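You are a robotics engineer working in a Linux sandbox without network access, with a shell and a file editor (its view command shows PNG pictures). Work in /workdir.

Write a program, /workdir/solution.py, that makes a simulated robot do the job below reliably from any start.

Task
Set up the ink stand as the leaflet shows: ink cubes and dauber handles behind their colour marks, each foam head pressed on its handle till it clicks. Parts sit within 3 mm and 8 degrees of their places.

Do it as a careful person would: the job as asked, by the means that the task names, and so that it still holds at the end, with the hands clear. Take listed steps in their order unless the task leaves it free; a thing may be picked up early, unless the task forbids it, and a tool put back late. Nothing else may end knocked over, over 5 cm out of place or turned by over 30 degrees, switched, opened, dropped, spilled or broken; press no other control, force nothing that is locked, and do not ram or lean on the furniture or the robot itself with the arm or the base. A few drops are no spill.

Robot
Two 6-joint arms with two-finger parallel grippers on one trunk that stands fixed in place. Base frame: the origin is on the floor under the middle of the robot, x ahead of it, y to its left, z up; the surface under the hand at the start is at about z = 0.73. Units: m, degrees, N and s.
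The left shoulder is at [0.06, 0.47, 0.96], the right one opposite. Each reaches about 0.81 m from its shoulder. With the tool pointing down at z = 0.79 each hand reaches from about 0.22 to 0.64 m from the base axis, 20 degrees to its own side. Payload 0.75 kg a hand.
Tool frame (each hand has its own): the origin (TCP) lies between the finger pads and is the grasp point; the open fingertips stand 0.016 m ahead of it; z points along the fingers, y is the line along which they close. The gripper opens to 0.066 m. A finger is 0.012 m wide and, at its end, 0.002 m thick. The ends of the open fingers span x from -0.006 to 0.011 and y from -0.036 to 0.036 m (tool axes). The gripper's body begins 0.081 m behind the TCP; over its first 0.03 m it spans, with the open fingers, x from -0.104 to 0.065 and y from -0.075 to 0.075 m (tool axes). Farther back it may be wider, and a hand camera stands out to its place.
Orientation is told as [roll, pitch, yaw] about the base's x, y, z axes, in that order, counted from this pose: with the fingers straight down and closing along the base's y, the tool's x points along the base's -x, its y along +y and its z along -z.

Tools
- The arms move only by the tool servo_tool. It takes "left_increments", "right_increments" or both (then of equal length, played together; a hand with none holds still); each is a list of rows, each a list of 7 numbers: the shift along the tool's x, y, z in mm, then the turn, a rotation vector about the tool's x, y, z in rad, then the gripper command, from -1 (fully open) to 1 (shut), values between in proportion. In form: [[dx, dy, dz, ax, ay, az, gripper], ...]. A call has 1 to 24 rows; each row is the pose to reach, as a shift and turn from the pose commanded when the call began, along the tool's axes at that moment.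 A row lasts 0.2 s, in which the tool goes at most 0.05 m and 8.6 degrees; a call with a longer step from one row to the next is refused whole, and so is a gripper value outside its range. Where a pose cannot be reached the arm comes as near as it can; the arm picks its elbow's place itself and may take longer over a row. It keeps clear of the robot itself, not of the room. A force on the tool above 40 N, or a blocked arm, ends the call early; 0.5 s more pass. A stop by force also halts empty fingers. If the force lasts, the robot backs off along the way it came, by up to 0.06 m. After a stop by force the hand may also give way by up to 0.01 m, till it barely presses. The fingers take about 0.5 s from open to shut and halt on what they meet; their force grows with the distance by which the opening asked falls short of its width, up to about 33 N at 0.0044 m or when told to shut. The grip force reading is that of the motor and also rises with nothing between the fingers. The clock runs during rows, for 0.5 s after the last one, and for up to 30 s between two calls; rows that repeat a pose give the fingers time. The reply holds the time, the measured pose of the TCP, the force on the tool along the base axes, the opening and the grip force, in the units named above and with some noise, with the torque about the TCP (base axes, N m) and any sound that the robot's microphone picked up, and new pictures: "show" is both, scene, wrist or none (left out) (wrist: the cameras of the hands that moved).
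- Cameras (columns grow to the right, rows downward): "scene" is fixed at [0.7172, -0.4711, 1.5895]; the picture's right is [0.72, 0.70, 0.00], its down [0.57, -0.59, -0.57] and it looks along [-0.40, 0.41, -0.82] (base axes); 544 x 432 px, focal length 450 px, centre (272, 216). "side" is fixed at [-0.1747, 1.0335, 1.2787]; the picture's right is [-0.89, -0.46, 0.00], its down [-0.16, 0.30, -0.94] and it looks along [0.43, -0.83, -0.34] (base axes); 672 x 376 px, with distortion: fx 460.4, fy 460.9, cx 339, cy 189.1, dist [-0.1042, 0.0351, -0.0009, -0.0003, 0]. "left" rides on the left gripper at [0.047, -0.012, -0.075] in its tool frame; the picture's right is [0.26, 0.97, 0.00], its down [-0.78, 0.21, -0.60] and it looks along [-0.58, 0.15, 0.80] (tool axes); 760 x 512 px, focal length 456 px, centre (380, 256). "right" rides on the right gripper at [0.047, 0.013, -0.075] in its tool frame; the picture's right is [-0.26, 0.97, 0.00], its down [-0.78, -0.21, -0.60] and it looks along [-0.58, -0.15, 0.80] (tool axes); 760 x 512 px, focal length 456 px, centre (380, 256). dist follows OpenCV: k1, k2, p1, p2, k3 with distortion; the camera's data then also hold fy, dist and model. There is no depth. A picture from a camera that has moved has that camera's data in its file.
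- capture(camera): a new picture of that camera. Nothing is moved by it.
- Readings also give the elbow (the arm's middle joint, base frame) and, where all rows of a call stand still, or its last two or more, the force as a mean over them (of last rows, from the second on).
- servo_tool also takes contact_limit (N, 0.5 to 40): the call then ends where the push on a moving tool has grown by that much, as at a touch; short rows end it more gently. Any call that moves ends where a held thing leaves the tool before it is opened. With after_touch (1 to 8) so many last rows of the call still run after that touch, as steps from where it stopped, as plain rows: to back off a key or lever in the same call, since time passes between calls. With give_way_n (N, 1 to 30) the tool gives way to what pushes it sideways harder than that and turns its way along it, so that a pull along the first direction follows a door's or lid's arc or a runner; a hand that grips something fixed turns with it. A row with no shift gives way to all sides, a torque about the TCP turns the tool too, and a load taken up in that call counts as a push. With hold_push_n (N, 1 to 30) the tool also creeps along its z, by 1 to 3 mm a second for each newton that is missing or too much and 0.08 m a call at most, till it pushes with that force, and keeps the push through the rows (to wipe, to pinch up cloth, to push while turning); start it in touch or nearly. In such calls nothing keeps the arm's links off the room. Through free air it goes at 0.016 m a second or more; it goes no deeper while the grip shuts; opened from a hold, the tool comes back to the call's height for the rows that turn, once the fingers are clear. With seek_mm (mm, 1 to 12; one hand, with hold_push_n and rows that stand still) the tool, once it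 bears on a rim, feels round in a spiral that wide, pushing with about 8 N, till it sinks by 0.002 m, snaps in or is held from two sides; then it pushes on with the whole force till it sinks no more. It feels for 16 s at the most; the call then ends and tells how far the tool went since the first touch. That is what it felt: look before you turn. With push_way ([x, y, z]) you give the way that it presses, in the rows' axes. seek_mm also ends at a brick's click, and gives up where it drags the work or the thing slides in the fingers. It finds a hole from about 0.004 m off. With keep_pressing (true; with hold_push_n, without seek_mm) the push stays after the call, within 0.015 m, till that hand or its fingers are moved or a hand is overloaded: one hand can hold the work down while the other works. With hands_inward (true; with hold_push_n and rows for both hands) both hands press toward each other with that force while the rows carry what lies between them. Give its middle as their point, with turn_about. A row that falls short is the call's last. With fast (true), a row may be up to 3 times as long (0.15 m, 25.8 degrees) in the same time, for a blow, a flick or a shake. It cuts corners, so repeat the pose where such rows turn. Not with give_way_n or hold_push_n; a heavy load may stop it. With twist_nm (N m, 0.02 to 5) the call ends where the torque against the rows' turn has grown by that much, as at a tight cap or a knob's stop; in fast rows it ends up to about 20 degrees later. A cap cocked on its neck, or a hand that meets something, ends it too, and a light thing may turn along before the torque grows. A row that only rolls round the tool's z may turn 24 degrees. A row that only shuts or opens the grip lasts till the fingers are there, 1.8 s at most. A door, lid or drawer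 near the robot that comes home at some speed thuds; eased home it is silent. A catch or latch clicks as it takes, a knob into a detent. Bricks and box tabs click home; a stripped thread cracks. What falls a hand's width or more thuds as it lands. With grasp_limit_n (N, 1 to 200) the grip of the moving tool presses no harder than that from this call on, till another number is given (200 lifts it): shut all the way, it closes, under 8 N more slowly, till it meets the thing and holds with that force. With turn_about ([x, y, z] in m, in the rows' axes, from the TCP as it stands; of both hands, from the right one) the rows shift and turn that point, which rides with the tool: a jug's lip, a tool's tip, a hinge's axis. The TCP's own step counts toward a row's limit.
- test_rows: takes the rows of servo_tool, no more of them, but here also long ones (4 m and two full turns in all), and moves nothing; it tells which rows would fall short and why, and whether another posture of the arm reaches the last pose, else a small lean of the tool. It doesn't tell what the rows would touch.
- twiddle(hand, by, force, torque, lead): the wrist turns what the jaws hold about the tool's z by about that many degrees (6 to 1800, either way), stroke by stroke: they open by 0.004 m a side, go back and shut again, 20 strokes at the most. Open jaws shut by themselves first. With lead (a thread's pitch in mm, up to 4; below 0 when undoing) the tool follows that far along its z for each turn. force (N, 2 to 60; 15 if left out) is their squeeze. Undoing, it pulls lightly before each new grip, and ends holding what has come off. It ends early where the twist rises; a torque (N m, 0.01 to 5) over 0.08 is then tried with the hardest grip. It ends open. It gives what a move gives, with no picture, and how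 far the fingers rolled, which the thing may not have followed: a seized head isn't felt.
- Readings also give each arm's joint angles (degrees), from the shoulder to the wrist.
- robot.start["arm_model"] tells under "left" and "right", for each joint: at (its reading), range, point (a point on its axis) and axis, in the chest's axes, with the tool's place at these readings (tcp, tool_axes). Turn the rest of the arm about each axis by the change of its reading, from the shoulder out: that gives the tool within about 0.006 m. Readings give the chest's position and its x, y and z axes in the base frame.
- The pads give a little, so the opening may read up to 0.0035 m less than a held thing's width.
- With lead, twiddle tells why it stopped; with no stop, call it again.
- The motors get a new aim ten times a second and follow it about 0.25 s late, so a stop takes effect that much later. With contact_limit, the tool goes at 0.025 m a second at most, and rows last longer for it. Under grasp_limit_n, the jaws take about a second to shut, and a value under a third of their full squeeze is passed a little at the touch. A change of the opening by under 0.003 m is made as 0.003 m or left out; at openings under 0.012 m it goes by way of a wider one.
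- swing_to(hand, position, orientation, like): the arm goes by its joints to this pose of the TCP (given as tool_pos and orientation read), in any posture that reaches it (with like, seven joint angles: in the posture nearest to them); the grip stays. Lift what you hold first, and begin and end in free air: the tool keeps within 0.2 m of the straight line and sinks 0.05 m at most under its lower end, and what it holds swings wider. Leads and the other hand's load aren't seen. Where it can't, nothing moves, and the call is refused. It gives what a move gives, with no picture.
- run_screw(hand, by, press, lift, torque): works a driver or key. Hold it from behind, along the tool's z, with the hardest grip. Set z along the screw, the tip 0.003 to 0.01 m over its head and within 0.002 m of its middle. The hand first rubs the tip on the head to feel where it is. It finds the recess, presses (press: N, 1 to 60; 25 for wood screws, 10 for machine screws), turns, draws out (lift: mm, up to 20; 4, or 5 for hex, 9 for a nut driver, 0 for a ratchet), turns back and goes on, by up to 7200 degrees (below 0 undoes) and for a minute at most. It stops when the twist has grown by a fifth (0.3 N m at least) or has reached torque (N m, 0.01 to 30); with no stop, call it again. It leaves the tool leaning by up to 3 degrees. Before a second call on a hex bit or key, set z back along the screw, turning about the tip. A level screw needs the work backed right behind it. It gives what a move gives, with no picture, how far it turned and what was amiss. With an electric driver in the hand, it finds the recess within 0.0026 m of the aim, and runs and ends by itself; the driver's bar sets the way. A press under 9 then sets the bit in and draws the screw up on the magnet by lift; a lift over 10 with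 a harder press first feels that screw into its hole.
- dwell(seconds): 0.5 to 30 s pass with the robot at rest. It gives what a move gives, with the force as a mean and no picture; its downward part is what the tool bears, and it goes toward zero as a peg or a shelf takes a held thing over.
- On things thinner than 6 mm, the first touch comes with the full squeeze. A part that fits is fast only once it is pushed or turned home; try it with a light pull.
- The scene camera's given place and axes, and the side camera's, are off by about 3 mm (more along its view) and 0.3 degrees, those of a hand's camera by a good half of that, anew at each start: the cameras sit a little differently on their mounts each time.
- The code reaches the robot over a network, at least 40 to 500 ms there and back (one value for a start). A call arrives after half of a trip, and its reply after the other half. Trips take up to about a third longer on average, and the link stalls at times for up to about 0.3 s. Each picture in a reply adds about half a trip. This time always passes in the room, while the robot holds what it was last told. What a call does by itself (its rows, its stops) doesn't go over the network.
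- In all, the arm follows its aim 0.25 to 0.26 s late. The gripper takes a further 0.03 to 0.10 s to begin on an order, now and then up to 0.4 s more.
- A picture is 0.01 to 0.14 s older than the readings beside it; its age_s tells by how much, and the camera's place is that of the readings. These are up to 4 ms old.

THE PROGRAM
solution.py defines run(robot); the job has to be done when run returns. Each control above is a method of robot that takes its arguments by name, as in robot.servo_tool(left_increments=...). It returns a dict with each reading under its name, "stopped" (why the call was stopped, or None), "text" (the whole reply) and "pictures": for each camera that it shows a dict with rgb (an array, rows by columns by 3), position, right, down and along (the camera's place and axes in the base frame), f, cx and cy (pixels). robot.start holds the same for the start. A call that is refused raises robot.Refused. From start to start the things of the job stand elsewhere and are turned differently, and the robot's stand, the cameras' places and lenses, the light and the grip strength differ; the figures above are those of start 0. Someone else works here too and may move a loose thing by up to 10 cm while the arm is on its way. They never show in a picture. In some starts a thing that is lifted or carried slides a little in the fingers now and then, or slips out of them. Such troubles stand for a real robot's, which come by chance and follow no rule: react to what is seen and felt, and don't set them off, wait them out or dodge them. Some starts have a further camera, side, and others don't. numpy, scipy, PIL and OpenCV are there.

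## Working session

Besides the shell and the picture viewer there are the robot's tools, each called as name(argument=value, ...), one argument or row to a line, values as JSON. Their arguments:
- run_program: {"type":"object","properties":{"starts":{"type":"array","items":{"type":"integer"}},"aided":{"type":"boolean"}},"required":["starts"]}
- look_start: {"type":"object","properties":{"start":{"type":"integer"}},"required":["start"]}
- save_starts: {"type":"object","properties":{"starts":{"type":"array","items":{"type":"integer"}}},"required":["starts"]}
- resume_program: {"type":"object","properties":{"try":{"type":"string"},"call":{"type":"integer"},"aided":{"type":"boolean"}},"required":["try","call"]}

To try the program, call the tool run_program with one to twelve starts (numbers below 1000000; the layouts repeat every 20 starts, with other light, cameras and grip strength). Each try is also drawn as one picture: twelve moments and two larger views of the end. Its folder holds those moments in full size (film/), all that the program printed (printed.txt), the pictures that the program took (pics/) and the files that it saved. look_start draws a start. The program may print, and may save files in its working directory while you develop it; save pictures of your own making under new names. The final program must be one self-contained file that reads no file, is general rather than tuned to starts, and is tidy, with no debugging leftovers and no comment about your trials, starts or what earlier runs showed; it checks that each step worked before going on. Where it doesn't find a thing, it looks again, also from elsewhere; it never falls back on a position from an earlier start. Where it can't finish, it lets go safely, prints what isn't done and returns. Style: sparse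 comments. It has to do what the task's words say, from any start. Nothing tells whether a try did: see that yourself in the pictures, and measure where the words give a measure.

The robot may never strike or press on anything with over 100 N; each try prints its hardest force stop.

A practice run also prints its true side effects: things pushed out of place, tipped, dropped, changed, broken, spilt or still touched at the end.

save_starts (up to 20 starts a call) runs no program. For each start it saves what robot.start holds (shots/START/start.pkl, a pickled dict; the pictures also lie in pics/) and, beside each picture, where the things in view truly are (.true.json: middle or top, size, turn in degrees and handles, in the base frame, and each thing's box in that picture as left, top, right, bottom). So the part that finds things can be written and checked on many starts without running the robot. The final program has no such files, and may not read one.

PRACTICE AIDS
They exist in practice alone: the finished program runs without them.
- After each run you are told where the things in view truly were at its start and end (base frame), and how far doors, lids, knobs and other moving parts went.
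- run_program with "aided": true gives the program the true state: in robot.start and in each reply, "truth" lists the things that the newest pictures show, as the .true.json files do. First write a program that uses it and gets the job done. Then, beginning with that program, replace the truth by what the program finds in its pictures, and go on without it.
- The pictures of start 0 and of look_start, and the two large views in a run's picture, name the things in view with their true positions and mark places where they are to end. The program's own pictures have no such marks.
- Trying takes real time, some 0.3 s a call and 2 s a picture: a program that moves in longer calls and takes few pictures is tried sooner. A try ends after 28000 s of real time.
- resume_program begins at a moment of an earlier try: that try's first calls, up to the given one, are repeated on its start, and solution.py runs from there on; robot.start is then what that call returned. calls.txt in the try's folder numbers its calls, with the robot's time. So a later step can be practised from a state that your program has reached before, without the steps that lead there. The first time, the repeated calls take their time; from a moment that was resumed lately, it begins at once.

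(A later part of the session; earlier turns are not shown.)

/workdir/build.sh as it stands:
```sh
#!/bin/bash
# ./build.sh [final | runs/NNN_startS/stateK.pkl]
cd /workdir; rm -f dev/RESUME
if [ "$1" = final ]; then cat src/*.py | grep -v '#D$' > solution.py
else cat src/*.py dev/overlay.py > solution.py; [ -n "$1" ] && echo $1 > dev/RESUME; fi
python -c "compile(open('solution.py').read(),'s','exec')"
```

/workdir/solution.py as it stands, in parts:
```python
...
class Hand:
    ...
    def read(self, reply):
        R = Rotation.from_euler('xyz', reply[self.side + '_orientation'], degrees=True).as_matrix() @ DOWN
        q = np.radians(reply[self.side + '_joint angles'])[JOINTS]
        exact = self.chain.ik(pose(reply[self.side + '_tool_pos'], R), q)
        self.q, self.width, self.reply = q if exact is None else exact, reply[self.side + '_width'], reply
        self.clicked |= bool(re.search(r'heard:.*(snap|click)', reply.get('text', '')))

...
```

run_program(
  starts=[6,7],
)

```text
start 6: the program crashed; ended at 2 s after 2 calls; force stops 0; side effects: none; picture: runs/015_start6/film.png
truly, at the start (base frame, m): ink stand base middle [0.48, -0.02, 0.765], turned -90.0 degrees; dauber rail middle [0.345, -0.02, 0.745], turned -90.0 degrees; ink cube middle [0.329, 0.256, 0.75], turned -83.0 degrees; dauber handle middle [0.432, 0.188, 0.775], turned -90.0 degrees; ink cube middle [0.524, 0.319, 0.75], turned -83.0 degrees; dauber handle middle [0.53, 0.256, 0.775], turned -90.0 degrees; ink cube middle [0.339, 0.321, 0.75], turned -95.0 degrees; dauber handle middle [0.343, 0.189, 0.775], turned -90.0 degrees; ink cube middle [0.429, -0.298, 0.75], turned -82.0 degrees; dauber handle middle [0.521, -0.362, 0.775], turned -90.0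 degrees; ink cube middle [0.531, -0.295, 0.75], turned -103.0 degrees; dauber handle middle [0.336, -0.292, 0.775], turned -90.0 degrees; ink cube middle [0.338, -0.359, 0.75], turned -95.0 degrees; dauber handle middle [0.429, -0.359, 0.775], turned -90.0 degrees; foam head middle [0.531, 0.187, 0.751], turned -90.0 degrees; foam head middle [0.424, 0.255, 0.751], turned -90.0 degrees
truly, at the end (base frame, m): ink stand base middle [0.48, -0.02, 0.765], turned -90.0 degrees; dauber rail middle [0.345, -0.02, 0.745], turned -90.0 degrees; ink cube middle [0.329, 0.256, 0.75], turned -83.0 degrees; dauber handle middle [0.432, 0.188, 0.775], turned -90.0 degrees; ink cube middle [0.524, 0.319, 0.75], turned -83.0 degrees; dauber handle middle [0.53, 0.256, 0.775], turned -90.0 degrees; ink cube middle [0.339, 0.321, 0.75], turned -95.0 degrees; dauber handle middle [0.343, 0.189, 0.775], turned -90.0 degrees; ink cube middle [0.429, -0.298, 0.75], turned -82.0 degrees; dauber handle middle [0.521, -0.362, 0.775], turned -90.0 degrees; ink cube middle [0.531, -0.295, 0.75], turned -103.0 degrees; dauber handle middle [0.336, -0.292, 0.775], turned -90.0 degrees; ink cube middle [0.338, -0.359, 0.75], turned -95.0 degrees; dauber handle middle [0.429, -0.359, 0.775], turned -90.0 degrees; foam head middle [0.531, 0.187, 0.751], turned -90.0 degrees; foam head middle [0.424, 0.255, 0.751], turned -90.0 degrees
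Traceback (most recent call last):
  File "solution.py", line 1860, in run
    _run(_Spy(robot))
    ~~~~^^^^^^^^^^^^^
  File "solution.py", line 1791, in run
    job.work()
    ~~~~~~~~^^
  File "solution.py", line 1760, in work
    self.survey()
    ~~~~~~~~~~~^^
  File "solution.py", line 1384, in survey
    own.append(self.explore([hand], cells, own))
               ~~~~~~~~~~~~^^^^^^^^^^^^^^^^^^^^
  File "solution.py", line 1371, in explore
    self.use(hand)
    ~~~~~~~~^^^^^^
  File "solution.py", line 1335, in use
    self.park(other)
    ~~~~~~~~~^^^^^^^
  File "solution.py", line 1330, in park
    hand.follow(plan_way(hand, self.scene, goal))
    ~~~~~~~~~~~^^^^^^^^^^^^^^^^^^^^^^^^^^^^^^^^^^
  File "solution.py", line 1851, in _f
    q0, sag = self.q, self.sag.copy()
                      ^^^^^^^^
AttributeError: 'Hand' object has no attribute 'sag'. Did you mean: 'SAG'?

start 7: the program crashed; ended at 2 s after 2 calls; force stops 0; side effects: none; picture: runs/015_start7/film.png
truly, at the start (base frame, m): ink stand base middle [0.58, -0.02, 0.765], turned -90.0 degrees; dauber rail middle [0.445, -0.02, 0.745], turned -90.0 degrees; ink cube middle [0.429, 0.256, 0.75], turned -83.0 degrees; dauber handle middle [0.532, 0.188, 0.775], turned -90.0 degrees; ink cube middle [0.624, 0.319, 0.75], turned -83.0 degrees; dauber handle middle [0.63, 0.256, 0.775], turned -90.0 degrees; ink cube middle [0.439, 0.321, 0.75], turned -95.0 degrees; dauber handle middle [0.443, 0.189, 0.775], turned -90.0 degrees; ink cube middle [0.529, -0.298, 0.75], turned -82.0 degrees; dauber handle middle [0.621, -0.362, 0.775], turned -90.0 degrees; ink cube middle [0.631, -0.295, 0.75], turned -103.0 degrees; dauber handle middle [0.436, -0.292, 0.775],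 turned -90.0 degrees; ink cube middle [0.438, -0.359, 0.75], turned -95.0 degrees; dauber handle middle [0.529, -0.359, 0.775], turned -90.0 degrees; foam head middle [0.631, 0.187, 0.751], turned -90.0 degrees; foam head middle [0.524, 0.255, 0.751], turned -90.0 degrees
truly, at the end (base frame, m): ink stand base middle [0.58, -0.02, 0.765], turned -90.0 degrees; dauber rail middle [0.445, -0.02, 0.745], turned -90.0 degrees; ink cube middle [0.429, 0.256, 0.75], turned -83.0 degrees; dauber handle middle [0.532, 0.188, 0.775], turned -90.0 degrees; ink cube middle [0.624, 0.319, 0.75], turned -83.0 degrees; dauber handle middle [0.63, 0.256, 0.775], turned -90.0 degrees; ink cube middle [0.439, 0.321, 0.75], turned -95.0 degrees; dauber handle middle [0.443, 0.189, 0.775], turned -90.0 degrees; ink cube middle [0.529, -0.298, 0.75], turned -82.0 degrees; dauber handle middle [0.621, -0.362, 0.775], turned -90.0 degrees; ink cube middle [0.631, -0.295, 0.75], turned -103.0 degrees; dauber handle middle [0.436, -0.292, 0.775], turned -90.0 degrees; ink cube middle [0.438, -0.359, 0.75], turned -95.0 degrees; dauber handle middle [0.529, -0.359, 0.775], turned -90.0 degrees; foam head middle [0.631, 0.187, 0.751], turned -90.0 degrees; foam head middle [0.524, 0.255, 0.751], turned -90.0 degrees
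Traceback (most recent call last):
  File "solution.py", line 1860, in run
    _run(_Spy(robot))
    ~~~~^^^^^^^^^^^^^
  File "solution.py", line 1791, in run
    job.work()
    ~~~~~~~~^^
  File "solution.py", line 1760, in work
    self.survey()
    ~~~~~~~~~~~^^
  File "solution.py", line 1384, in survey
    own.append(self.explore([hand], cells, own))
               ~~~~~~~~~~~~^^^^^^^^^^^^^^^^^^^^
  File "solution.py", line 1371, in explore
    self.use(hand)
    ~~~~~~~~^^^^^^
  File "solution.py", line 1335, in use
    self.park(other)
    ~~~~~~~~~^^^^^^^
  File "solution.py", line 1330, in park
    hand.follow(plan_way(hand, self.scene, goal))
    ~~~~~~~~~~~^^^^^^^^^^^^^^^^^^^^^^^^^^^^^^^^^^
  File "solution.py", line 1851, in _f
    q0, sag = self.q, self.sag.copy()
                      ^^^^^^^^
AttributeError: 'Hand' object has no attribute 'sag'. Did you mean: 'SAG'?
```

```bash
cd /workdir && sed -i 's/self.sag.copy()/self.bias.copy()/' dev/overlay.py && ./build.sh && (python -m pyflakes solution.py 2>&1 | head); cat > dev/lint.py <<'EOF'
# undefined globals and attributes that are read but never set
import ast,builtins,sys,symtable
src=open('/workdir/solution.py').read(); tree=ast.parse(src)
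top=symtable.symtable(src,'s','exec'); G={s.get_name() for s in top.get_symbols() if s.is_assigned() or s.is_imported() or s.is_namespace()}|set(dir(builtins))|{'__name__'}
used=set()
def walk(t):
    for s in t.get_symbols():
        if s.is_referenced() and (s.is_global() or t is top):
            used.add(s.get_name())
            if s.get_name() not in G: print('undefined',s.get_name(),'in',t.get_name())
        if t is not top and t.get_type()=='function' and s.is_local() and not s.is_referenced() and not s.get_name().startswith(('_','.')) and s.get_name()!='self' and not any(c.get_name() for c in t.get_children() if s.get_name() in [x.get_name() for x in c.get_symbols()]): print('unused local',s.get_name(),'in',t.get_name())
    for c in t.get_children(): walk(c)
walk(top)
print('unused globals',sorted(G-used-set(dir(builtins))-{'run','__name__'}))
stored={n.attr for n in ast.walk(tree) if isinstance(n,ast.Attribute) and isinstance(n.ctx,ast.Store)}
defs={n.name for n in ast.walk(tree) if isinstance(n,ast.FunctionDef)}
cl={t.id for c in ast.walk(tree) if isinstance(c,ast.ClassDef) for n in c.body for t in ([n.target] if isinstance(n,ast.AnnAssign) else n.targets if isinstance(n,ast.Assign) else []) if isinstance(t,ast.Name)}
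loads={n.attr for n in ast.walk(tree) if isinstance(n,ast.Attribute) and isinstance(n.ctx,ast.Load) and not (isinstance(n.value,ast.Name) and n.value.id in ('np','cv2','itertools','functools','ndimage','Rotation','copy','re','pickle','os','time','collections','contextlib'))}
import numpy as np
known=set(dir(np.ndarray))|set(dir(list))|set(dir(dict))|set(dir(str))|set(dir(set))|set(dir(np.linalg))
print('unknown attrs',sorted(loads-stored-defs-cl-known))
meth={n.name for c in ast.walk(tree) if isinstance(c,ast.ClassDef) for n in c.body if isinstance(n,ast.FunctionDef)}
print('unused methods/attrs',sorted(m for m in (meth|stored|cl)-loads if not m.startswith('__')))
print('long lines',[i+1 for i,l in enumerate(src.split('\n')) if len(l)>120 and not l.endswith('#D')][:40])
EOF
python dev/lint.py
```

```text
python3.13: No module named pyflakes
unused local x in frame
unused local y in frame
unused local z in frame
unused local length in frame
unused local width in frame
unused local step in frame
unused local inset in frame
unused local corners in frame
unused local z0 in flanks
unused local z1 in flanks
unused local eye in outline
unused local width in finger_mask
unused local piece in finger_mask
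unused local side in finger_mask
unused local things in search
unused local things in fit
unused local least in patches
unused local labels in patches
unused local stats in patches
unused local middles in patches
unused local vivid in colour_spots
unused local point in facing
unused local margin in facing
unused local area in find_parts
unused local count in find_parts
unused local level in find_parts
unused local back in play
unused local marks in follow
unused local width in hand_points
unused local x0 in hand_points
unused local x1 in hand_points
unused local y in hand_points
unused local T in twins
unused local yaw in free_spots
unused local scene in plan_put
unused local thing in plan_put
unused local here in plan_put
unused local thing in without
unused local spared in clearance
unused local p in name_colours
unused local robot in __init__
unused local D in show
unused local robot in lambda
unused local side in lambda
unused globals ['PLAYS', 'SHOWN', 'TABLE', '_init', 'shape']
unknown attrs ['Refused', '__module__', 'as_matrix', 'as_rotvec', 'exists', 'servo_tool', 'step', 'swing_to']
unused methods/attrs ['info', 'persistent_id', 'persistent_load']
long lines [710, 730, 1047, 1512, 1533, 1654, 1657, 1780, 1812, 1815, 1816, 1822, 1853]
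```

```bash
cd /workdir && sed -i '/unused local/d' dev/lint.py && wc -l src/*.py
```

```text
  329 src/a_core.py
  250 src/b_things.py
  162 src/c_find.py
  187 src/d_hand.py
  240 src/e_plan.py
  146 src/f_scene.py
  480 src/g_job.py
 1794 total
```

run_program(
  starts=[6,7],
)

```text
start 6: the program ran to its end; ended at 770 s after 481 calls; force stops 0; side effects: none; picture: runs/016_start6/film.png
truly, at the start (base frame, m): ink stand base middle [0.48, -0.02, 0.765], turned -90.0 degrees; dauber rail middle [0.345, -0.02, 0.745], turned -90.0 degrees; ink cube middle [0.329, 0.256, 0.75], turned -83.0 degrees; dauber handle middle [0.432, 0.188, 0.775], turned -90.0 degrees; ink cube middle [0.524, 0.319, 0.75], turned -83.0 degrees; dauber handle middle [0.53, 0.256, 0.775], turned -90.0 degrees; ink cube middle [0.339, 0.321, 0.75], turned -95.0 degrees; dauber handle middle [0.343, 0.189, 0.775], turned -90.0 degrees; ink cube middle [0.429, -0.298, 0.75], turned -82.0 degrees; dauber handle middle [0.521, -0.362, 0.775], turned -90.0 degrees; ink cube middle [0.531, -0.295, 0.75], turned -103.0 degrees; dauber handle middle [0.336, -0.292, 0.775], turned -90.0 degrees; ink cube middle [0.338, -0.359, 0.75], turned -95.0 degrees; dauber handle middle [0.429, -0.359, 0.775], turned -90.0 degrees; foam head middle [0.531, 0.187, 0.751], turned -90.0 degrees; foam head middle [0.424, 0.255, 0.751], turned -90.0 degrees
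truly, at the end (base frame, m): ink stand base middle [0.48, -0.02, 0.765], turned -90.0 degrees; dauber rail middle [0.516, -0.02, 0.781], turned -90.0 degrees; ink cube middle [0.329, 0.256, 0.75], turned -83.0 degrees; dauber handle middle [0.516, 0.095, 0.793], turned -95.0 degrees; ink cube middle [0.525, 0.319, 0.75], turned -83.0 degrees; dauber handle middle [0.516, 0.049, 0.793], turned -116.0 degrees; ink cube middle [0.339, 0.321, 0.75], turned -95.0 degrees; dauber handle middle [0.517, 0.003, 0.793], turned -103.0 degrees; ink cube middle [0.429, -0.298, 0.75], turned -82.0 degrees; dauber handle middle [0.516, -0.043, 0.793], turned -63.0 degrees; ink cube middle [0.531, -0.295, 0.75], turned -103.0 degrees; dauber handle middle [0.516, -0.089, 0.793], turned -79.0 degrees; ink cube middle [0.338, -0.359, 0.75], turned -95.0 degrees; dauber handle middle [0.516, -0.135, 0.793], turned -67.0 degrees; foam head middle [0.516, 0.095, 0.835], turned -83.0 degrees; foam head middle [0.516, 0.049, 0.835], turned -109.0 degrees
the base is not where it was
the base was not found
the base was not found
the base was not found
Giving up: the hand could not be freed
Not done: green head, blue head, purple head, red cube, orange cube, yellow cube, green cube, blue cube, purple cube

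start 7: the program ran to its end; ended at 407 s after 269 calls; force stops 0; side effects: none; picture: runs/016_start7/film.png
truly, at the start (base frame, m): ink stand base middle [0.58, -0.02, 0.765], turned -90.0 degrees; dauber rail middle [0.445, -0.02, 0.745], turned -90.0 degrees; ink cube middle [0.429, 0.256, 0.75], turned -83.0 degrees; dauber handle middle [0.532, 0.188, 0.775], turned -90.0 degrees; ink cube middle [0.624, 0.319, 0.75], turned -83.0 degrees; dauber handle middle [0.63, 0.256, 0.775], turned -90.0 degrees; ink cube middle [0.439, 0.321, 0.75], turned -95.0 degrees; dauber handle middle [0.443, 0.189, 0.775], turned -90.0 degrees; ink cube middle [0.529, -0.298, 0.75], turned -82.0 degrees; dauber handle middle [0.621, -0.362, 0.775], turned -90.0 degrees; ink cube middle [0.631, -0.295, 0.75], turned -103.0 degrees; dauber handle middle [0.436, -0.292, 0.775], turned -90.0 degrees; ink cube middle [0.438, -0.359, 0.75], turned -95.0 degrees; dauber handle middle [0.529, -0.359, 0.775], turned -90.0 degrees; foam head middle [0.631, 0.187, 0.751], turned -90.0 degrees; foam head middle [0.524, 0.255, 0.751], turned -90.0 degrees
truly, at the end (base frame, m): ink stand base middle [0.58, -0.02, 0.765], turned -90.0 degrees; dauber rail middle [0.445, -0.02, 0.745], turned -90.0 degrees; ink cube middle [0.557, 0.095, 0.768], turned -90.0 degrees; dauber handle middle [0.533, 0.188, 0.775], turned -90.0 degrees; ink cube middle [0.557, 0.049, 0.768], turned -90.0 degrees; dauber handle middle [0.63, 0.256, 0.775], turned -90.0 degrees; ink cube middle [0.439, 0.321, 0.75], turned -95.0 degrees; dauber handle middle [0.443, 0.189, 0.775], turned -90.0 degrees; ink cube middle [0.557, -0.042, 0.768], turned 0.0 degrees; dauber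 handle middle [0.621, -0.362, 0.775], turned -90.0 degrees; ink cube middle [0.556, -0.089, 0.768], turned -90.0 degrees; dauber handle middle [0.436, -0.292, 0.775], turned -90.0 degrees; ink cube middle [0.557, -0.134, 0.768], turned -90.0 degrees; dauber handle middle [0.529, -0.359, 0.775], turned -90.0 degrees; foam head middle [0.631, 0.187, 0.751], turned -90.0 degrees; foam head middle [0.524, 0.255, 0.751], turned -90.0 degrees
the green cube does not go in
Not done: rail, red handle, orange handle, yellow handle, green handle, blue handle, purple handle, red head, orange head, yellow head, green head, blue head, purple head, yellow cube
```

```bash
cd /workdir && grep -v "settle\|  way\|lower\|checkpoint" runs/016_start6/trace.txt | cut -c1-170 | tail -120
```

```text
 250  374 load purple handle 0.6 114 [ 1.9  0.5 -0.6] [-0.3  1.4  0. ] [5.  0.7 3.9]
 250  374 load purple handle 0.76 117 [1.5 0.3 2.3] [-0.7  3.2 -0. ] [2.6 0.1 6.7]
 250  374 taker rail 0.51 52 [0.1 0.1 0. ] 0.1
 252  376   base 0.79 [-0.   0.   0.4] [-0.   0.1 -0. ] True
 252  376 load purple handle 0.74 118 [-0.   0.   0.1] [-0.  0. -0.] [2.6 0.1 6.9]
 252  376 taker rail 0.54 54 [0.2 0.3 0. ] 0.1
 262  392   base 0.67 [-0.2  0.4  0.2] [-0.   0.  -0.1] True
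 262  393 load purple handle 0.61 79 [-0.3 -0.  -2.5] [ 0.5 -2.1  0.1] [4.7 0.6 4.4]
 262  393 in? [0.  0.7 5. ] [ 1.7 -1.1 -0.3] False
 264  396   base 0.79 [ 0.2 -0.4  0.4] [-0.   0.   0.1] True
 264  396 load purple handle 0.59 116 [ 1.9  0.4 -0.6] [-0.3  1.4  0. ] [5.1 0.7 3.8]
 264  396 load purple handle 0.73 117 [1.6 0.2 2.4] [-0.7  3.3 -0. ] [2.6 0.1 6.8]
 264  396 taker rail 0.49 54 [-0.  -0.2  0. ] 0.0
 266  398   base 0.77 [ 0.  -0.   0.5] [-0.1  0.  -0. ] True
 266  398 load purple handle 0.72 118 [ 0.  -0.   0.1] [-0.  0. -0.] [2.5 0.1 6.9]
 266  398 taker rail 0.46 54 [-0.2 -0.1  0. ] 0.0
 280  421   base 0.67 [0.2 0.4 0.1] [-0.   0.  -0.1] True
 280  421 load purple handle 0.63 73 [-2.2 -0.2 -2.5] [ 0.7 -3.9  0.1] [4.7 0.6 4.3]
 280  421 in? [-0.6  1.   2.7] [ 3.1 -1.6 -0.3] False
 283  426   base 0.76 [-0.1 -0.3  0.5] [-0.  0. -0.] True
 283  426 seated purple handle 0.7 93 [-1.2 -0.1 -0.1] [ 0.1 -0.2 -0. ] None
 283  426 PLAN red head left hand 0.67 tilt 8.0 [ 0.9  0.  19.9] 50.8 to [506.2  94.9  84. ]
 287  433 target red head 0.79 89 [-0.3 -0.2 -0. ] True
 293  438 shut 0.0258 29.8
 295  443   base 0.77 [-0.1  0.4  0.2] [-0.   0.   0.1] True
 295  443 load red head 0.82 44 [-0.4  0.1 -0.4] [-0.4 -0.9  0.1] [ 2.3  0.1 11.1]
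 295  443 taker red handle 0.59 76 [-0.2 -0.4  0. ] -0.0
 306  463   press 6 [-0.9  0.5 -1. ] [-14.   9.   3.] False
 307  467 SOUND ['heard: snap']
 307  467   press 10 [-0.5  0.7 -2.2] [ 5. -4.  7.] True
 308  470   press 14 [-0.2  0.6 -2.6] [11. -8. 15.] True
 310  476   base 0.71 [ 0.3 -0.2 -0.1] [ 0.  0. -0.] True
 310  476 load red head 0.76 44 [ 0.1 -0.1 -0.4] [-0. -1.  0.] [ 2.5 -0.  10.7]
 310  476 in? [-0.   0.9  0.4] [-0.8 -0.1 -0.1] True
 313  480   base 0.77 [-0.1  0.5  0.6] [ 0. -0.  0.] True
 313  480 seated red head 0.81 87 [-1.   0.   0.2] [-0.9 -0.6 -0. ] (27, 0.71)
 313  480 PLAN orange head left hand 0.99 tilt 15.0 [-0.6  0.  20.8] 50.8 to [506.1  49.6  84. ]
 316  484   base 0.63 [-0.  -0.  -0.1] [-0.1  0.1  0. ] True
 316  484 target orange head 0.8 88 [ 0.2 -0.4  0. ] True
 320  488 shut 0.026 29.8
 322  495   base 0.8 [-0.   0.1  0.3] [-0.   0.1 -0.1] True
 322  495 load orange head 0.82 46 [-0.8  0.2  0.8] [-0.5 -0.6  0.1] [ 2.8  0.2 13.7]
 322  495 taker orange handle 0.67 67 [0. 0. 0.] 0.0
 330  510   press 6 [-0.3  0.6 -2.2] [ 13. -11.   6.] False
 331  514 SOUND ['heard: snap']
 331  514   press 10 [-0.7  1.  -2.9] [-14.  12.   6.] True
 332  517   press 14 [-0.3  0.5 -3.2] [-6.  5. 11.] True
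 334  523   base 0.77 [ 0.1 -0.1  0.3] [-0.   0.1  0.1] True
 334  523 load orange head 0.82 46 [ 0.  -0.  -0.2] [-0.  -0.3  0. ] [ 2.8  0.1 13.5]
 334  523 in? [-0.5  1.1  0. ] [-0.   0.3  0.7] True
 337  528   base 0.85 [-0.2  0.1  0.3] [-0.   0.1 -0. ] True
 337  528 seated orange head 0.83 88 [-0.9  0.4  0.4] [ 0.2 -0.1 -0. ] (49, 0.77)
 337  528 PLAN yellow head left hand 2.15 tilt 21.0 [-1.8  0.  21.4] 50.8 to [506.    3.6  84. ]
 340  533 target yellow head 0.78 89 [-0.1 -0.2  0. ] True
 346  539 shut 0.0256 30.1
 349  549   base 0.81 [-0.   0.2  0.4] [0.  0.1 0. ] True
 349  549 load yellow head 0.7 51 [-0.2  0.2  0.3] [-0.8 -0.1  0.3] [ 4.3  0.1 14.4]
 349  549 taker yellow handle 0.64 76 [ 0.2 -0.4  0. ] -0.0
 358  559 SOUND ['heard: snap']
 360  565   press 6 [ 0.6 -0.  -2.6] [-7.  6.  3.] True
 362  568   base 0.8 [ 0.1 -0.   0.4] [-0.   0.1  0. ] True
 362  568 load yellow head 0.73 51 [0.  0.1 0.1] [-0.4  0.2  0.2] [ 4.3  0.1 14.4]
 362  568 in? [ 1.1 -0.2  1.5] [ 0.4 -0.7  0.3] True
 365  572   base 0.84 [-0.1  0.   0.3] [-0.   0.1 -0. ] True
 365  572 seated yellow head 0.81 81 [ 0.8 -0.4  0.2] [ 0.3 -0.  -0. ] (75, 0.82)
 365  572 PLAN green head right hand 1.02 tilt 15.0 [-0.6  0.  20.8] 50.8 to [506.  -42.2  84. ]
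 369  579 target green head 0.67 88 [-0.1  0.1  0. ] True
 373  584 shut 0.0258 30.1
 375  591   base 0.84 [ 0.2 -0.4 -0.1] [-0.   0.  -0.1] True
 375  591 load green head 0.79 46 [-0.4 -0.   0.5] [ 0.1 -1.5 -0. ] [ 2.4 -0.  13.2]
 375  591 taker green handle 0.53 74 [ 0.3 -0.1  0. ] 0.0
 387  609   press 6 [-0.1  1.3  3.4] [1. 0. 7.] False
 388  612   press 10 [-0.7  1.   3. ] [14. 12. 14.] False
 389  615   press 14 [-1.1  0.8  2.8] [-11. -10.  15.] False
 391  621   base 0.83 [-0.1 -0.1  0.1] [0. 0. 0.] True
 391  621 load green head 0.79 46 [-0.  -0.1 -0.3] [ 0.3 -0.  -0.1] [ 2.4 -0.  12.9]
 391  621 in? [-2.   0.8  5.3] [ 0.3 -0.9 -0.2] False
 393  625   base 0.83 [0.1 0.2 0.5] [0.1 0.  0.1] False
 393  625 load green head 0.77 46 [ 0.  -0.1 -0.5] [ 0.1 -0.3 -0. ] [ 2.5 -0.1 12.4]
 393  625 taker green handle 0.54 63 [-0.4 -0.7 -0. ] -0.0
 405  647   press 6 [-6.6  1.9  4. ] [-6. -5.  8.] False
 407  653   base 0.71 [-0.1 -0.5  0.9] [0.1 0.  0.1] True
 407  653 load green head 0.75 43 [-0.  -0.2 -1.1] [ 0.  -0.9 -0. ] [ 2.6 -0.3 11.2]
 407  653 in? [-10.8   1.1   6.4] [ 1.  -1.2 -0.1] False
 409  657   base 0.64 [-0.6  0.1  2. ] [0.2 0.1 0.3] True
 409  657 load green head 0.67 12 [-0.5 -0.4 -0.9] [ 0.1  0.  -0. ] [ 2.  -0.7 10.2]
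 409  657 taker green handle 0.5 17 [ 0.7 -0.5  0. ] 0.0
 421  675   press 6 [-32.1   0.3  -3.1] [-8. -8.  1.] False
 423  678   base 0.24 [ 0.3 -1.  -0.2] [ 0.   0.  -0.1] True
 423  678 load green head 0.79 7 [0.9 1.1 0.9] [-0.1  0.3 -0. ] [ 2.9  0.4 11.1]
 423  678 in? [-64.5   2.4  -7.8] [-0.9  1.3  0.2] False
 425  681   base 0.29 [0.5 0.4 0. ] [ 0.   0.  -0.2] True
 425  681 load green head 0.84 7 [ 0.1  0.2 -0.1] [-0.   0.1 -0. ] [ 3.   0.6 11. ]
 425  681 TROUBLE the base is not where it was
 428  687   base 0.33 [-0.4  0.5 -0.1] [-0.1 -0.   0.3] True
 430  693   base 0.2 [-0.5 -0.  -0.1] [-0.1 -0.   0.3] True
 432  700   base 0.31 [ 0.5 -0.7 -0.2] [ 0.1  0.  -0.5] True
 436  713   base 0.34 [-1.   0.4  0.2] [ 0.  -0.   0.1] True
 438  724   base 0.28 [0.4 0.3 0.2] [ 0.2  0.  -0.4] True
 440  736   base 0.3 [0.2 0.5 0.8] [ 0.3  0.  -0.4] True
 442  746   base 0.37 [ 0.9 -1.2 -0.2] [ 0.1  0.  -0.3] True
 442  750 TROUBLE the base was not found
 445  760   base 0.33 [-1.1  0.6 -0.1] [-0.  -0.   0.2] True
 447  763   base 0.29 [ 0.5 -0.5 -0.3] [ 0.   0.  -0.5] True
 451  774   base 0.19 [-0.5 -0.1 -0.1] [-0.1 -0.   0.4] True
 453  783   base 0.33 [-1.1  0.3  0.2] [ 0.  -0.   0.2] True
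 455  792   base 0.31 [0.3 0.1 0.2] [ 0.2  0.  -0.4] True
 457  802   base 0.45 [0.4 0.7 0.3] [ 0.1  0.  -0.3] True
 459  812   base 0.33 [-0.8 -1.  -0.6] [ 0.  -0.   0.3] True
 459  815 TROUBLE the base was not found
 462  826   base 0.4 [0.4 0.3 0. ] [ 0.   0.  -0.2] True
 464  833   base 0.28 [-1.2  0.6  0.6] [ 0.  -0.   0.1] True
 466  838   base 0.19 [-0.5 -0.2 -0.1] [-0.1 -0.   0.4] True
 468  846   base 0.29 [ 0.5 -0.8 -0.2] [ 0.1  0.  -0.5] True
 472  860   base 0.32 [-1.   0.3  0.2] [ 0.  -0.   0.2] True
 474  869   base 0.33 [-0.9 -1.5 -0.4] [ 0.1 -0.   0.3] True
 476  880   base 0.34 [-0.4  0.6  0.3] [-0.1 -0.1  0.3] True
 476  884 TROUBLE the base was not found
 477  888 SOUND ['heard: thud']
 479  890   base 0.35 [-0.6  0.7  0.2] [-0.1 -0.2  0.2] True
```

```bash
cd /workdir && grep -v "settle\|  way\|checkpoint" runs/016_start7/trace.txt | cut -c1-150 | head -130
```

```text
  28   43 missing [('handle', 1)]
  30   48 missing [('handle', 1)]
  33   53 missing [('handle', 1)]
  35   56 survey base:590,-20 rail:455,-20 red cube:439,256 red handle:543,188 yellow handle:453,189 green cube:539,-298 blue cube:641,-295 yellow hea
  35   56 effort 61.0
  35   56   drag 25.0 135.0 26.8 None
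  35   57   drag 25.0 180.0 25.2 None
  35   57   drag 25.0 225.0 27.2 None
  35   57   drag 25.0 270.0 60.7 False
  35   62 PLAN red cube left hand 2.48 tilt 15.0 [-0.2  0.  29.3] 54.0 to [566.2  95.3  18. ]
  38   69   base 0.68 [-0.1 -0.2 -0.2] [-0.   0.3 -0. ] True
  38   69 target red cube 0.84 194 [-0.4  0.  -0. ] True
  42   73 shut 0.031 29.0
  44   79   base 0.73 [ 0.1  0.2 -0. ] [0.  0.1 0.1] True
  44   79 load red cube 0.81 120 [-0.4 -0.5 -0.1] [-0.2  0.7 -0.3] [ 2.6 -0.5 11. ]
  50   87   lower 1.0 [-0.4  1.1  7.3] [ 27. -17.  -6.]
  51   88   lower 4.0 [ 0.9 -0.7  6.4] [-20.  14.   5.]
  52   90   lower 6.8 [ 1.2 -0.8  6.2] [12. -5. 10.]
  53   93   base 0.71 [-0.  -0.1 -0. ] [ 0.  0. -0.] True
  53   93 load red cube 0.8 120 [-0.1 -0.1 -0. ] [-0. -0. -0.] [ 2.6 -0.6 10.9]
  53   93 in? [ 0.9 -1.   6.6] [-0.4 -0.3  0.1] False
  55   96   base 0.72 [-0.   0.1 -0. ] [0. 0. 0.] True
  55   96 load red cube 0.8 120 [ 0.   0.  -0.1] [-0. -0. -0.] [ 2.6 -0.5 10.8]
  59   99   lower 1.0 [ 2.3 -2.4 10.5] [-2.  1.  4.]
  60  101   lower 4.0 [ 0.9 -1.2  6.5] [ 16. -10.   8.]
  61  104   lower 6.8 [ 0.9 -1.2  6.4] [12. -7. 11.]
  62  106   base 0.72 [ 0.1 -0.1 -0. ] [ 0.   0.1 -0. ] True
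  62  106 load red cube 0.8 121 [-0. -0. -0.] [-0.  -0.2 -0. ] [ 2.6 -0.6 10.8]
  62  106 in? [ 1.  -1.1  6.6] [-0.6 -0.3  0.1] False
  64  110   base 0.73 [-0.1  0.2  0.1] [0.1 0.  0. ] True
  64  110 load red cube 0.8 121 [0.  0.1 0. ] [-0.1  0.1 -0. ] [ 2.6 -0.5 10.9]
  70  115   lower 1.0 [-0.7  1.2  4.5] [10. -7.  3.]
  71  117   lower 4.0 [0.1 0.5 3.1] [-20.  13.   3.]
  72  118   lower 6.8 [0.1 0.6 0.3] [-14.   8.   4.]
  73  121   base 0.71 [ 0. -0.  0.] [-0.   0.1 -0.1] True
  73  121 load red cube 0.8 102 [ 0.1  0.1 -0.2] [-0.2  0.3  0. ] [ 2.7 -0.5 10.7]
  73  121 in? [0.1 0.8 0.7] [ 0.4 -0.1  0. ] False
  76  126   base 0.76 [-0.1  0.   0.1] [0.  0.1 0. ] True
  76  126 seated red cube 0.81 167 [ 0.1 -0.   0. ] [ 0.2  1.3 -0.5] (24, 1.32)
  76  126 PLAN orange cube left hand 5.28 tilt 26.0 [-2.1  0.  30.2] 54.0 to [566.1  49.2  18. ]
  79  130 target orange cube 0.75 172 [-0.1  0.1  0. ] True
  84  136 shut 0.031 29.4
  86  141   base 0.69 [ 0.3 -0.1  0.1] [-0.1  0.   0. ] True
  86  141 load orange cube 0.37 117 [ 0.  -0.1 -1.9] [-0.3 -2.4  0.3] [ 4.2 -0.3 11.6]
  86  141 load orange cube 0.74 124 [ 2.4 -0.2  1.6] [0.1 0.1 0.4] [ 5.9 -0.2 15.4]
  90  145   lower 1.0 [-1.4  0.5  2.9] [ 5. -4.  3.]
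  91  148   lower 4.0 [-0.1  0.2  1.9] [-18.  18.   3.]
  92  150   lower 6.8 [-0.  -0.   0.7] [ 20. -21.  -6.]
  93  153   base 0.58 [3.5 0.6 1.4] [-0.1  0.1  1.2] True
  93  153 load orange cube 0.73 102 [-0.1  0.   0.1] [-0.2  0.1 -0.2] [ 5.8 -0.3 15.6]
  93  153 in? [ 2.1 -0.   0.2] [-0.5 -0.3  0.8] False
  96  157   base 0.72 [-3.5 -0.6 -0.1] [-0.   0.1 -1.1] True
  96  157 seated orange cube 0.63 160 [-0.3  0.3 -0.5] [-0.1  1.9  0.1] (62, 1.35)
  96  159 PLAN green cube right hand 6.27 tilt -30.0 [ 7.2  0.  27.9] 54.0 to [566.4 -43.   18. ]
 100  168 target green cube 0.78 190 [-0.1  0.1 -0. ] True
 105  176 shut 0.031 28.8
 108  184   base 0.74 [-0.2  0.1  0.2] [-0.   0.  -0.1] True
 108  184 load green cube 0.73 90 [-2.2  0.1  3.3] [ 0.3 -1.1  0.2] [-0.2  0.2 16.7]
 110  186   base 0.76 [-0.  -0.1  0. ] [-0.   0.1 -0. ] True
 110  186 load green cube 0.75 91 [-0.1 -0.3  0.1] [ 0.4 -0.2  0.2] [-0.2  0.  16.8]
 113  189   lower 1.0 [1.1 0.2 7. ] [-16. -18.   2.]
 114  191   lower 4.0 [2.  0.5 5.8] [2. 1. 7.]
 115  193   lower 6.8 [2.5 0.9 5.9] [-17. -18.   8.]
 116  196   base 0.71 [0.  0.1 0.2] [-0.1  0.   0. ] True
 116  196 load green cube 0.76 89 [-0.1 -0.1 -0.3] [ 0.2 -0.5  0.1] [-0.2 -0.  16.5]
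 116  196 in? [2.1 1.  6. ] [ 0.3 -0.1  0.4] False
 118  199   base 0.75 [-0.  -0.   0.1] [-0.   0.1  0. ] True
 118  199 load green cube 0.78 89 [-0.1 -0.1 -0.2] [ 0.2 -0.6  0. ] [-0.2 -0.  16.4]
 123  205   lower 1.0 [0.5 0.8 5.7] [-16. -20.   4.]
 124  207   lower 4.0 [0.  0.8 5.1] [15. 18. -6.]
 125  210   lower 6.8 [0.4 0.8 5.3] [-14. -14.  10.]
 126  213   base 0.76 [0.  0.1 0.1] [-0.  0. -0.] True
 126  213 load green cube 0.76 89 [-0.1 -0.  -0.2] [ 0.2 -0.5  0.1] [-0.2  0.  16.3]
 126  213 in? [0.1 1.  5.1] [0.2 0.3 0.2] False
 128  217   base 0.73 [-0.1  0.  -0.1] [-0.1  0.1  0. ] True
 128  217 load green cube 0.74 89 [-0.1 -0.  -0.2] [ 0.2 -0.5  0.1] [-0.1  0.  16.2]
 135  223   lower 1.0 [ 2.7  2.5 11.9] [21. 21. -6.]
 136  225   base 0.75 [0.  0.1 0.2] [-0.  0. -0.] True
 136  225 load green cube 0.75 89 [-0.1 -0.  -0.1] [ 0.1 -0.4  0. ] [-0.1  0.  16.1]
 136  225 in? [ 2.5  2.7 11.9] [ 0.6 -0.1 -0. ] False
 138  227   base 0.75 [-0.1 -0.   0. ] [-0.1  0.1  0. ] True
 138  227 load green cube 0.77 116 [-0.3  0.  -0.8] [ 0.1 -1.8 -0.1] [ 0.1  0.1 15.6]
 145  234   lower 1.0 [2.2 2.  9.1] [ -9. -10.   4.]
 146  237   lower 4.0 [2.5 0.  6.3] [-3. -4.  6.]
 147  240   lower 6.8 [3.1 0.5 6.2] [-5. -4.  8.]
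 148  243   base 0.75 [0.1 0.  0.2] [-0.   0.  -0.1] True
 148  243 load green cube 0.76 117 [ 0.  -0.  -0.1] [ 0.2 -0.1  0. ] [ 0.1  0.1 15.5]
 148  243 in? [2.8 1.  6. ] [ 0.3 -0.6  0.3] False
 149  245 TROUBLE the green cube does not go in
 153  255   base 0.75 [ 0.3 -0.  -0.3] [0.  0.1 0. ] True
 155  259   base 0.75 [-0.   0.  -0.2] [ 0.  -0.1 -0. ] True
 157  264 load green cube 0.73 116 [-0.1 -0.   0.3] [0.1 0.1 0. ] [ 0.   0.1 15.8]
 164  276 target green cube 0.8 164 [ 0.5 -1.5 -0. ] True
 164  276 PLAN blue cube right hand 2.9 tilt 21.0 [-1.2  0.  29.9] 54.0 to [566.4 -88.6  18. ]
 168  283 target blue cube 0.77 189 [-0.   0.2  0. ] True
 172  288 shut 0.031 29.5
 174  293   base 0.74 [-0.1 -0.3 -0.2] [ 0.1  0.1 -0. ] True
 174  293 load blue cube 0.86 122 [1.2 0.5 1.6] [-0.3  0.1  0.3] [ 4.6  0.4 13.5]
 183  301   lower 1.0 [0.4 0.  6.2] [-2. -2.  4.]
 184  304   lower 4.0 [0.1 1.2 3.1] [-0.  0.  3.]
 185  306   lower 6.8 [-0.5  0.1  0.1] [-0.  1.  6.]
 186  309   base 0.65 [ 0.2 -0.3 -0. ] [ 0.1  0.1 -0. ] False
 186  309 load blue cube 0.86 103 [ 0. -0.  0.] [-0.   0.1  0. ] [ 4.6  0.3 13.6]
 186  309 in? [-0.1  0.1  0.3] [ 0.1  0.1 -0.3] False
 189  314   base 0.76 [-0.3  0.3 -0.3] [0.  0.1 0. ] True
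 189  314 seated blue cube 0.79 151 [ 0.   0.3 -0.1] [ 0.3  0.3 -0.1] (245, 0.71)
 189  314 PLAN purple cube right hand 2.19 tilt 8.0 [ 1.1  0.  28.4] 54.0 to [ 566.3 -134.8   18. ]
 192  319   base 0.69 [0.3 0.2 0.2] [ 0.   0.  -0.1] True
 192  319 target purple cube 0.76 194 [-0.3 -0.1 -0. ] True
 200  325 shut 0.031 29.2
 202  330   base 0.74 [-0.4 -0.3  0.2] [0.  0.2 0.1] True
 202  330 load purple cube 0.73 123 [-0.1  0.4 -0.6] [-0.1  0.2 -0.1] [ 3.1  0.4 11.5]
 208  335   lower 1.0 [ 2.5  0.3 12.8] [ 5.  3. -2.]
 209  337   base 0.71 [-0.1  0.   0.2] [0.  0.1 0. ] True
 209  337 load purple cube 0.73 121 [ 0.1  0.1 -0.1] [-0.   0.2  0.1] [ 3.1  0.5 11.4]
 209  337 in? [ 2.6  0.6 13.1] [-0.1 -0.4  0. ] False
 211  340   base 0.73 [ 0.1 -0.1  0.2] [-0.   0.2 -0. ] True
 211  340 load purple cube 0.72 121 [-0.  0. -0.] [ 0.  -0.1 -0.1] [ 3.1  0.5 11.4]
 218  348   lower 1.0 [1.2 0.7 6.6] [-23. -14.   4.]
 219  351   lower 4.0 [0.8 0.8 6.2] [-14.  -8.   8.]
 220  354   lower 6.8 [0.8 0.7 6.2] [-7. -3. 10.]
 221  357   base 0.69 [-0.1  0.1  0.1] [0.1 0.2 0.1] True
 221  357 load purple cube 0.75 121 [ 0.1  0.1 -0.1] [-0.1  0.3  0.1] [ 3.1  0.5 11.3]
 221  357 in? [0.8 1.2 6.2] [-0.1 -0.1 -0. ] False
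 223  361   base 0.73 [ 0.1 -0.1  0.2] [-0.   0.2 -0.1] True
 223  361 load purple cube 0.72 121 [-0. -0. -0.] [ 0.  -0.2 -0. ] [ 3.2  0.5 11.2]
 228  366   lower 1.0 [-1.5 -1.5  1.2] [26. 15. -4.]
 229  369   lower 4.0 [-1.1 -1.   1.7] [-21. -13.   1.]
 230  371   lower 6.8 [-0.1 -0.2  0.4] [4. 2. 3.]
 231  374   base 0.68 [-0.1  0.2  0.1] [0.1 0.1 0.1] True
```

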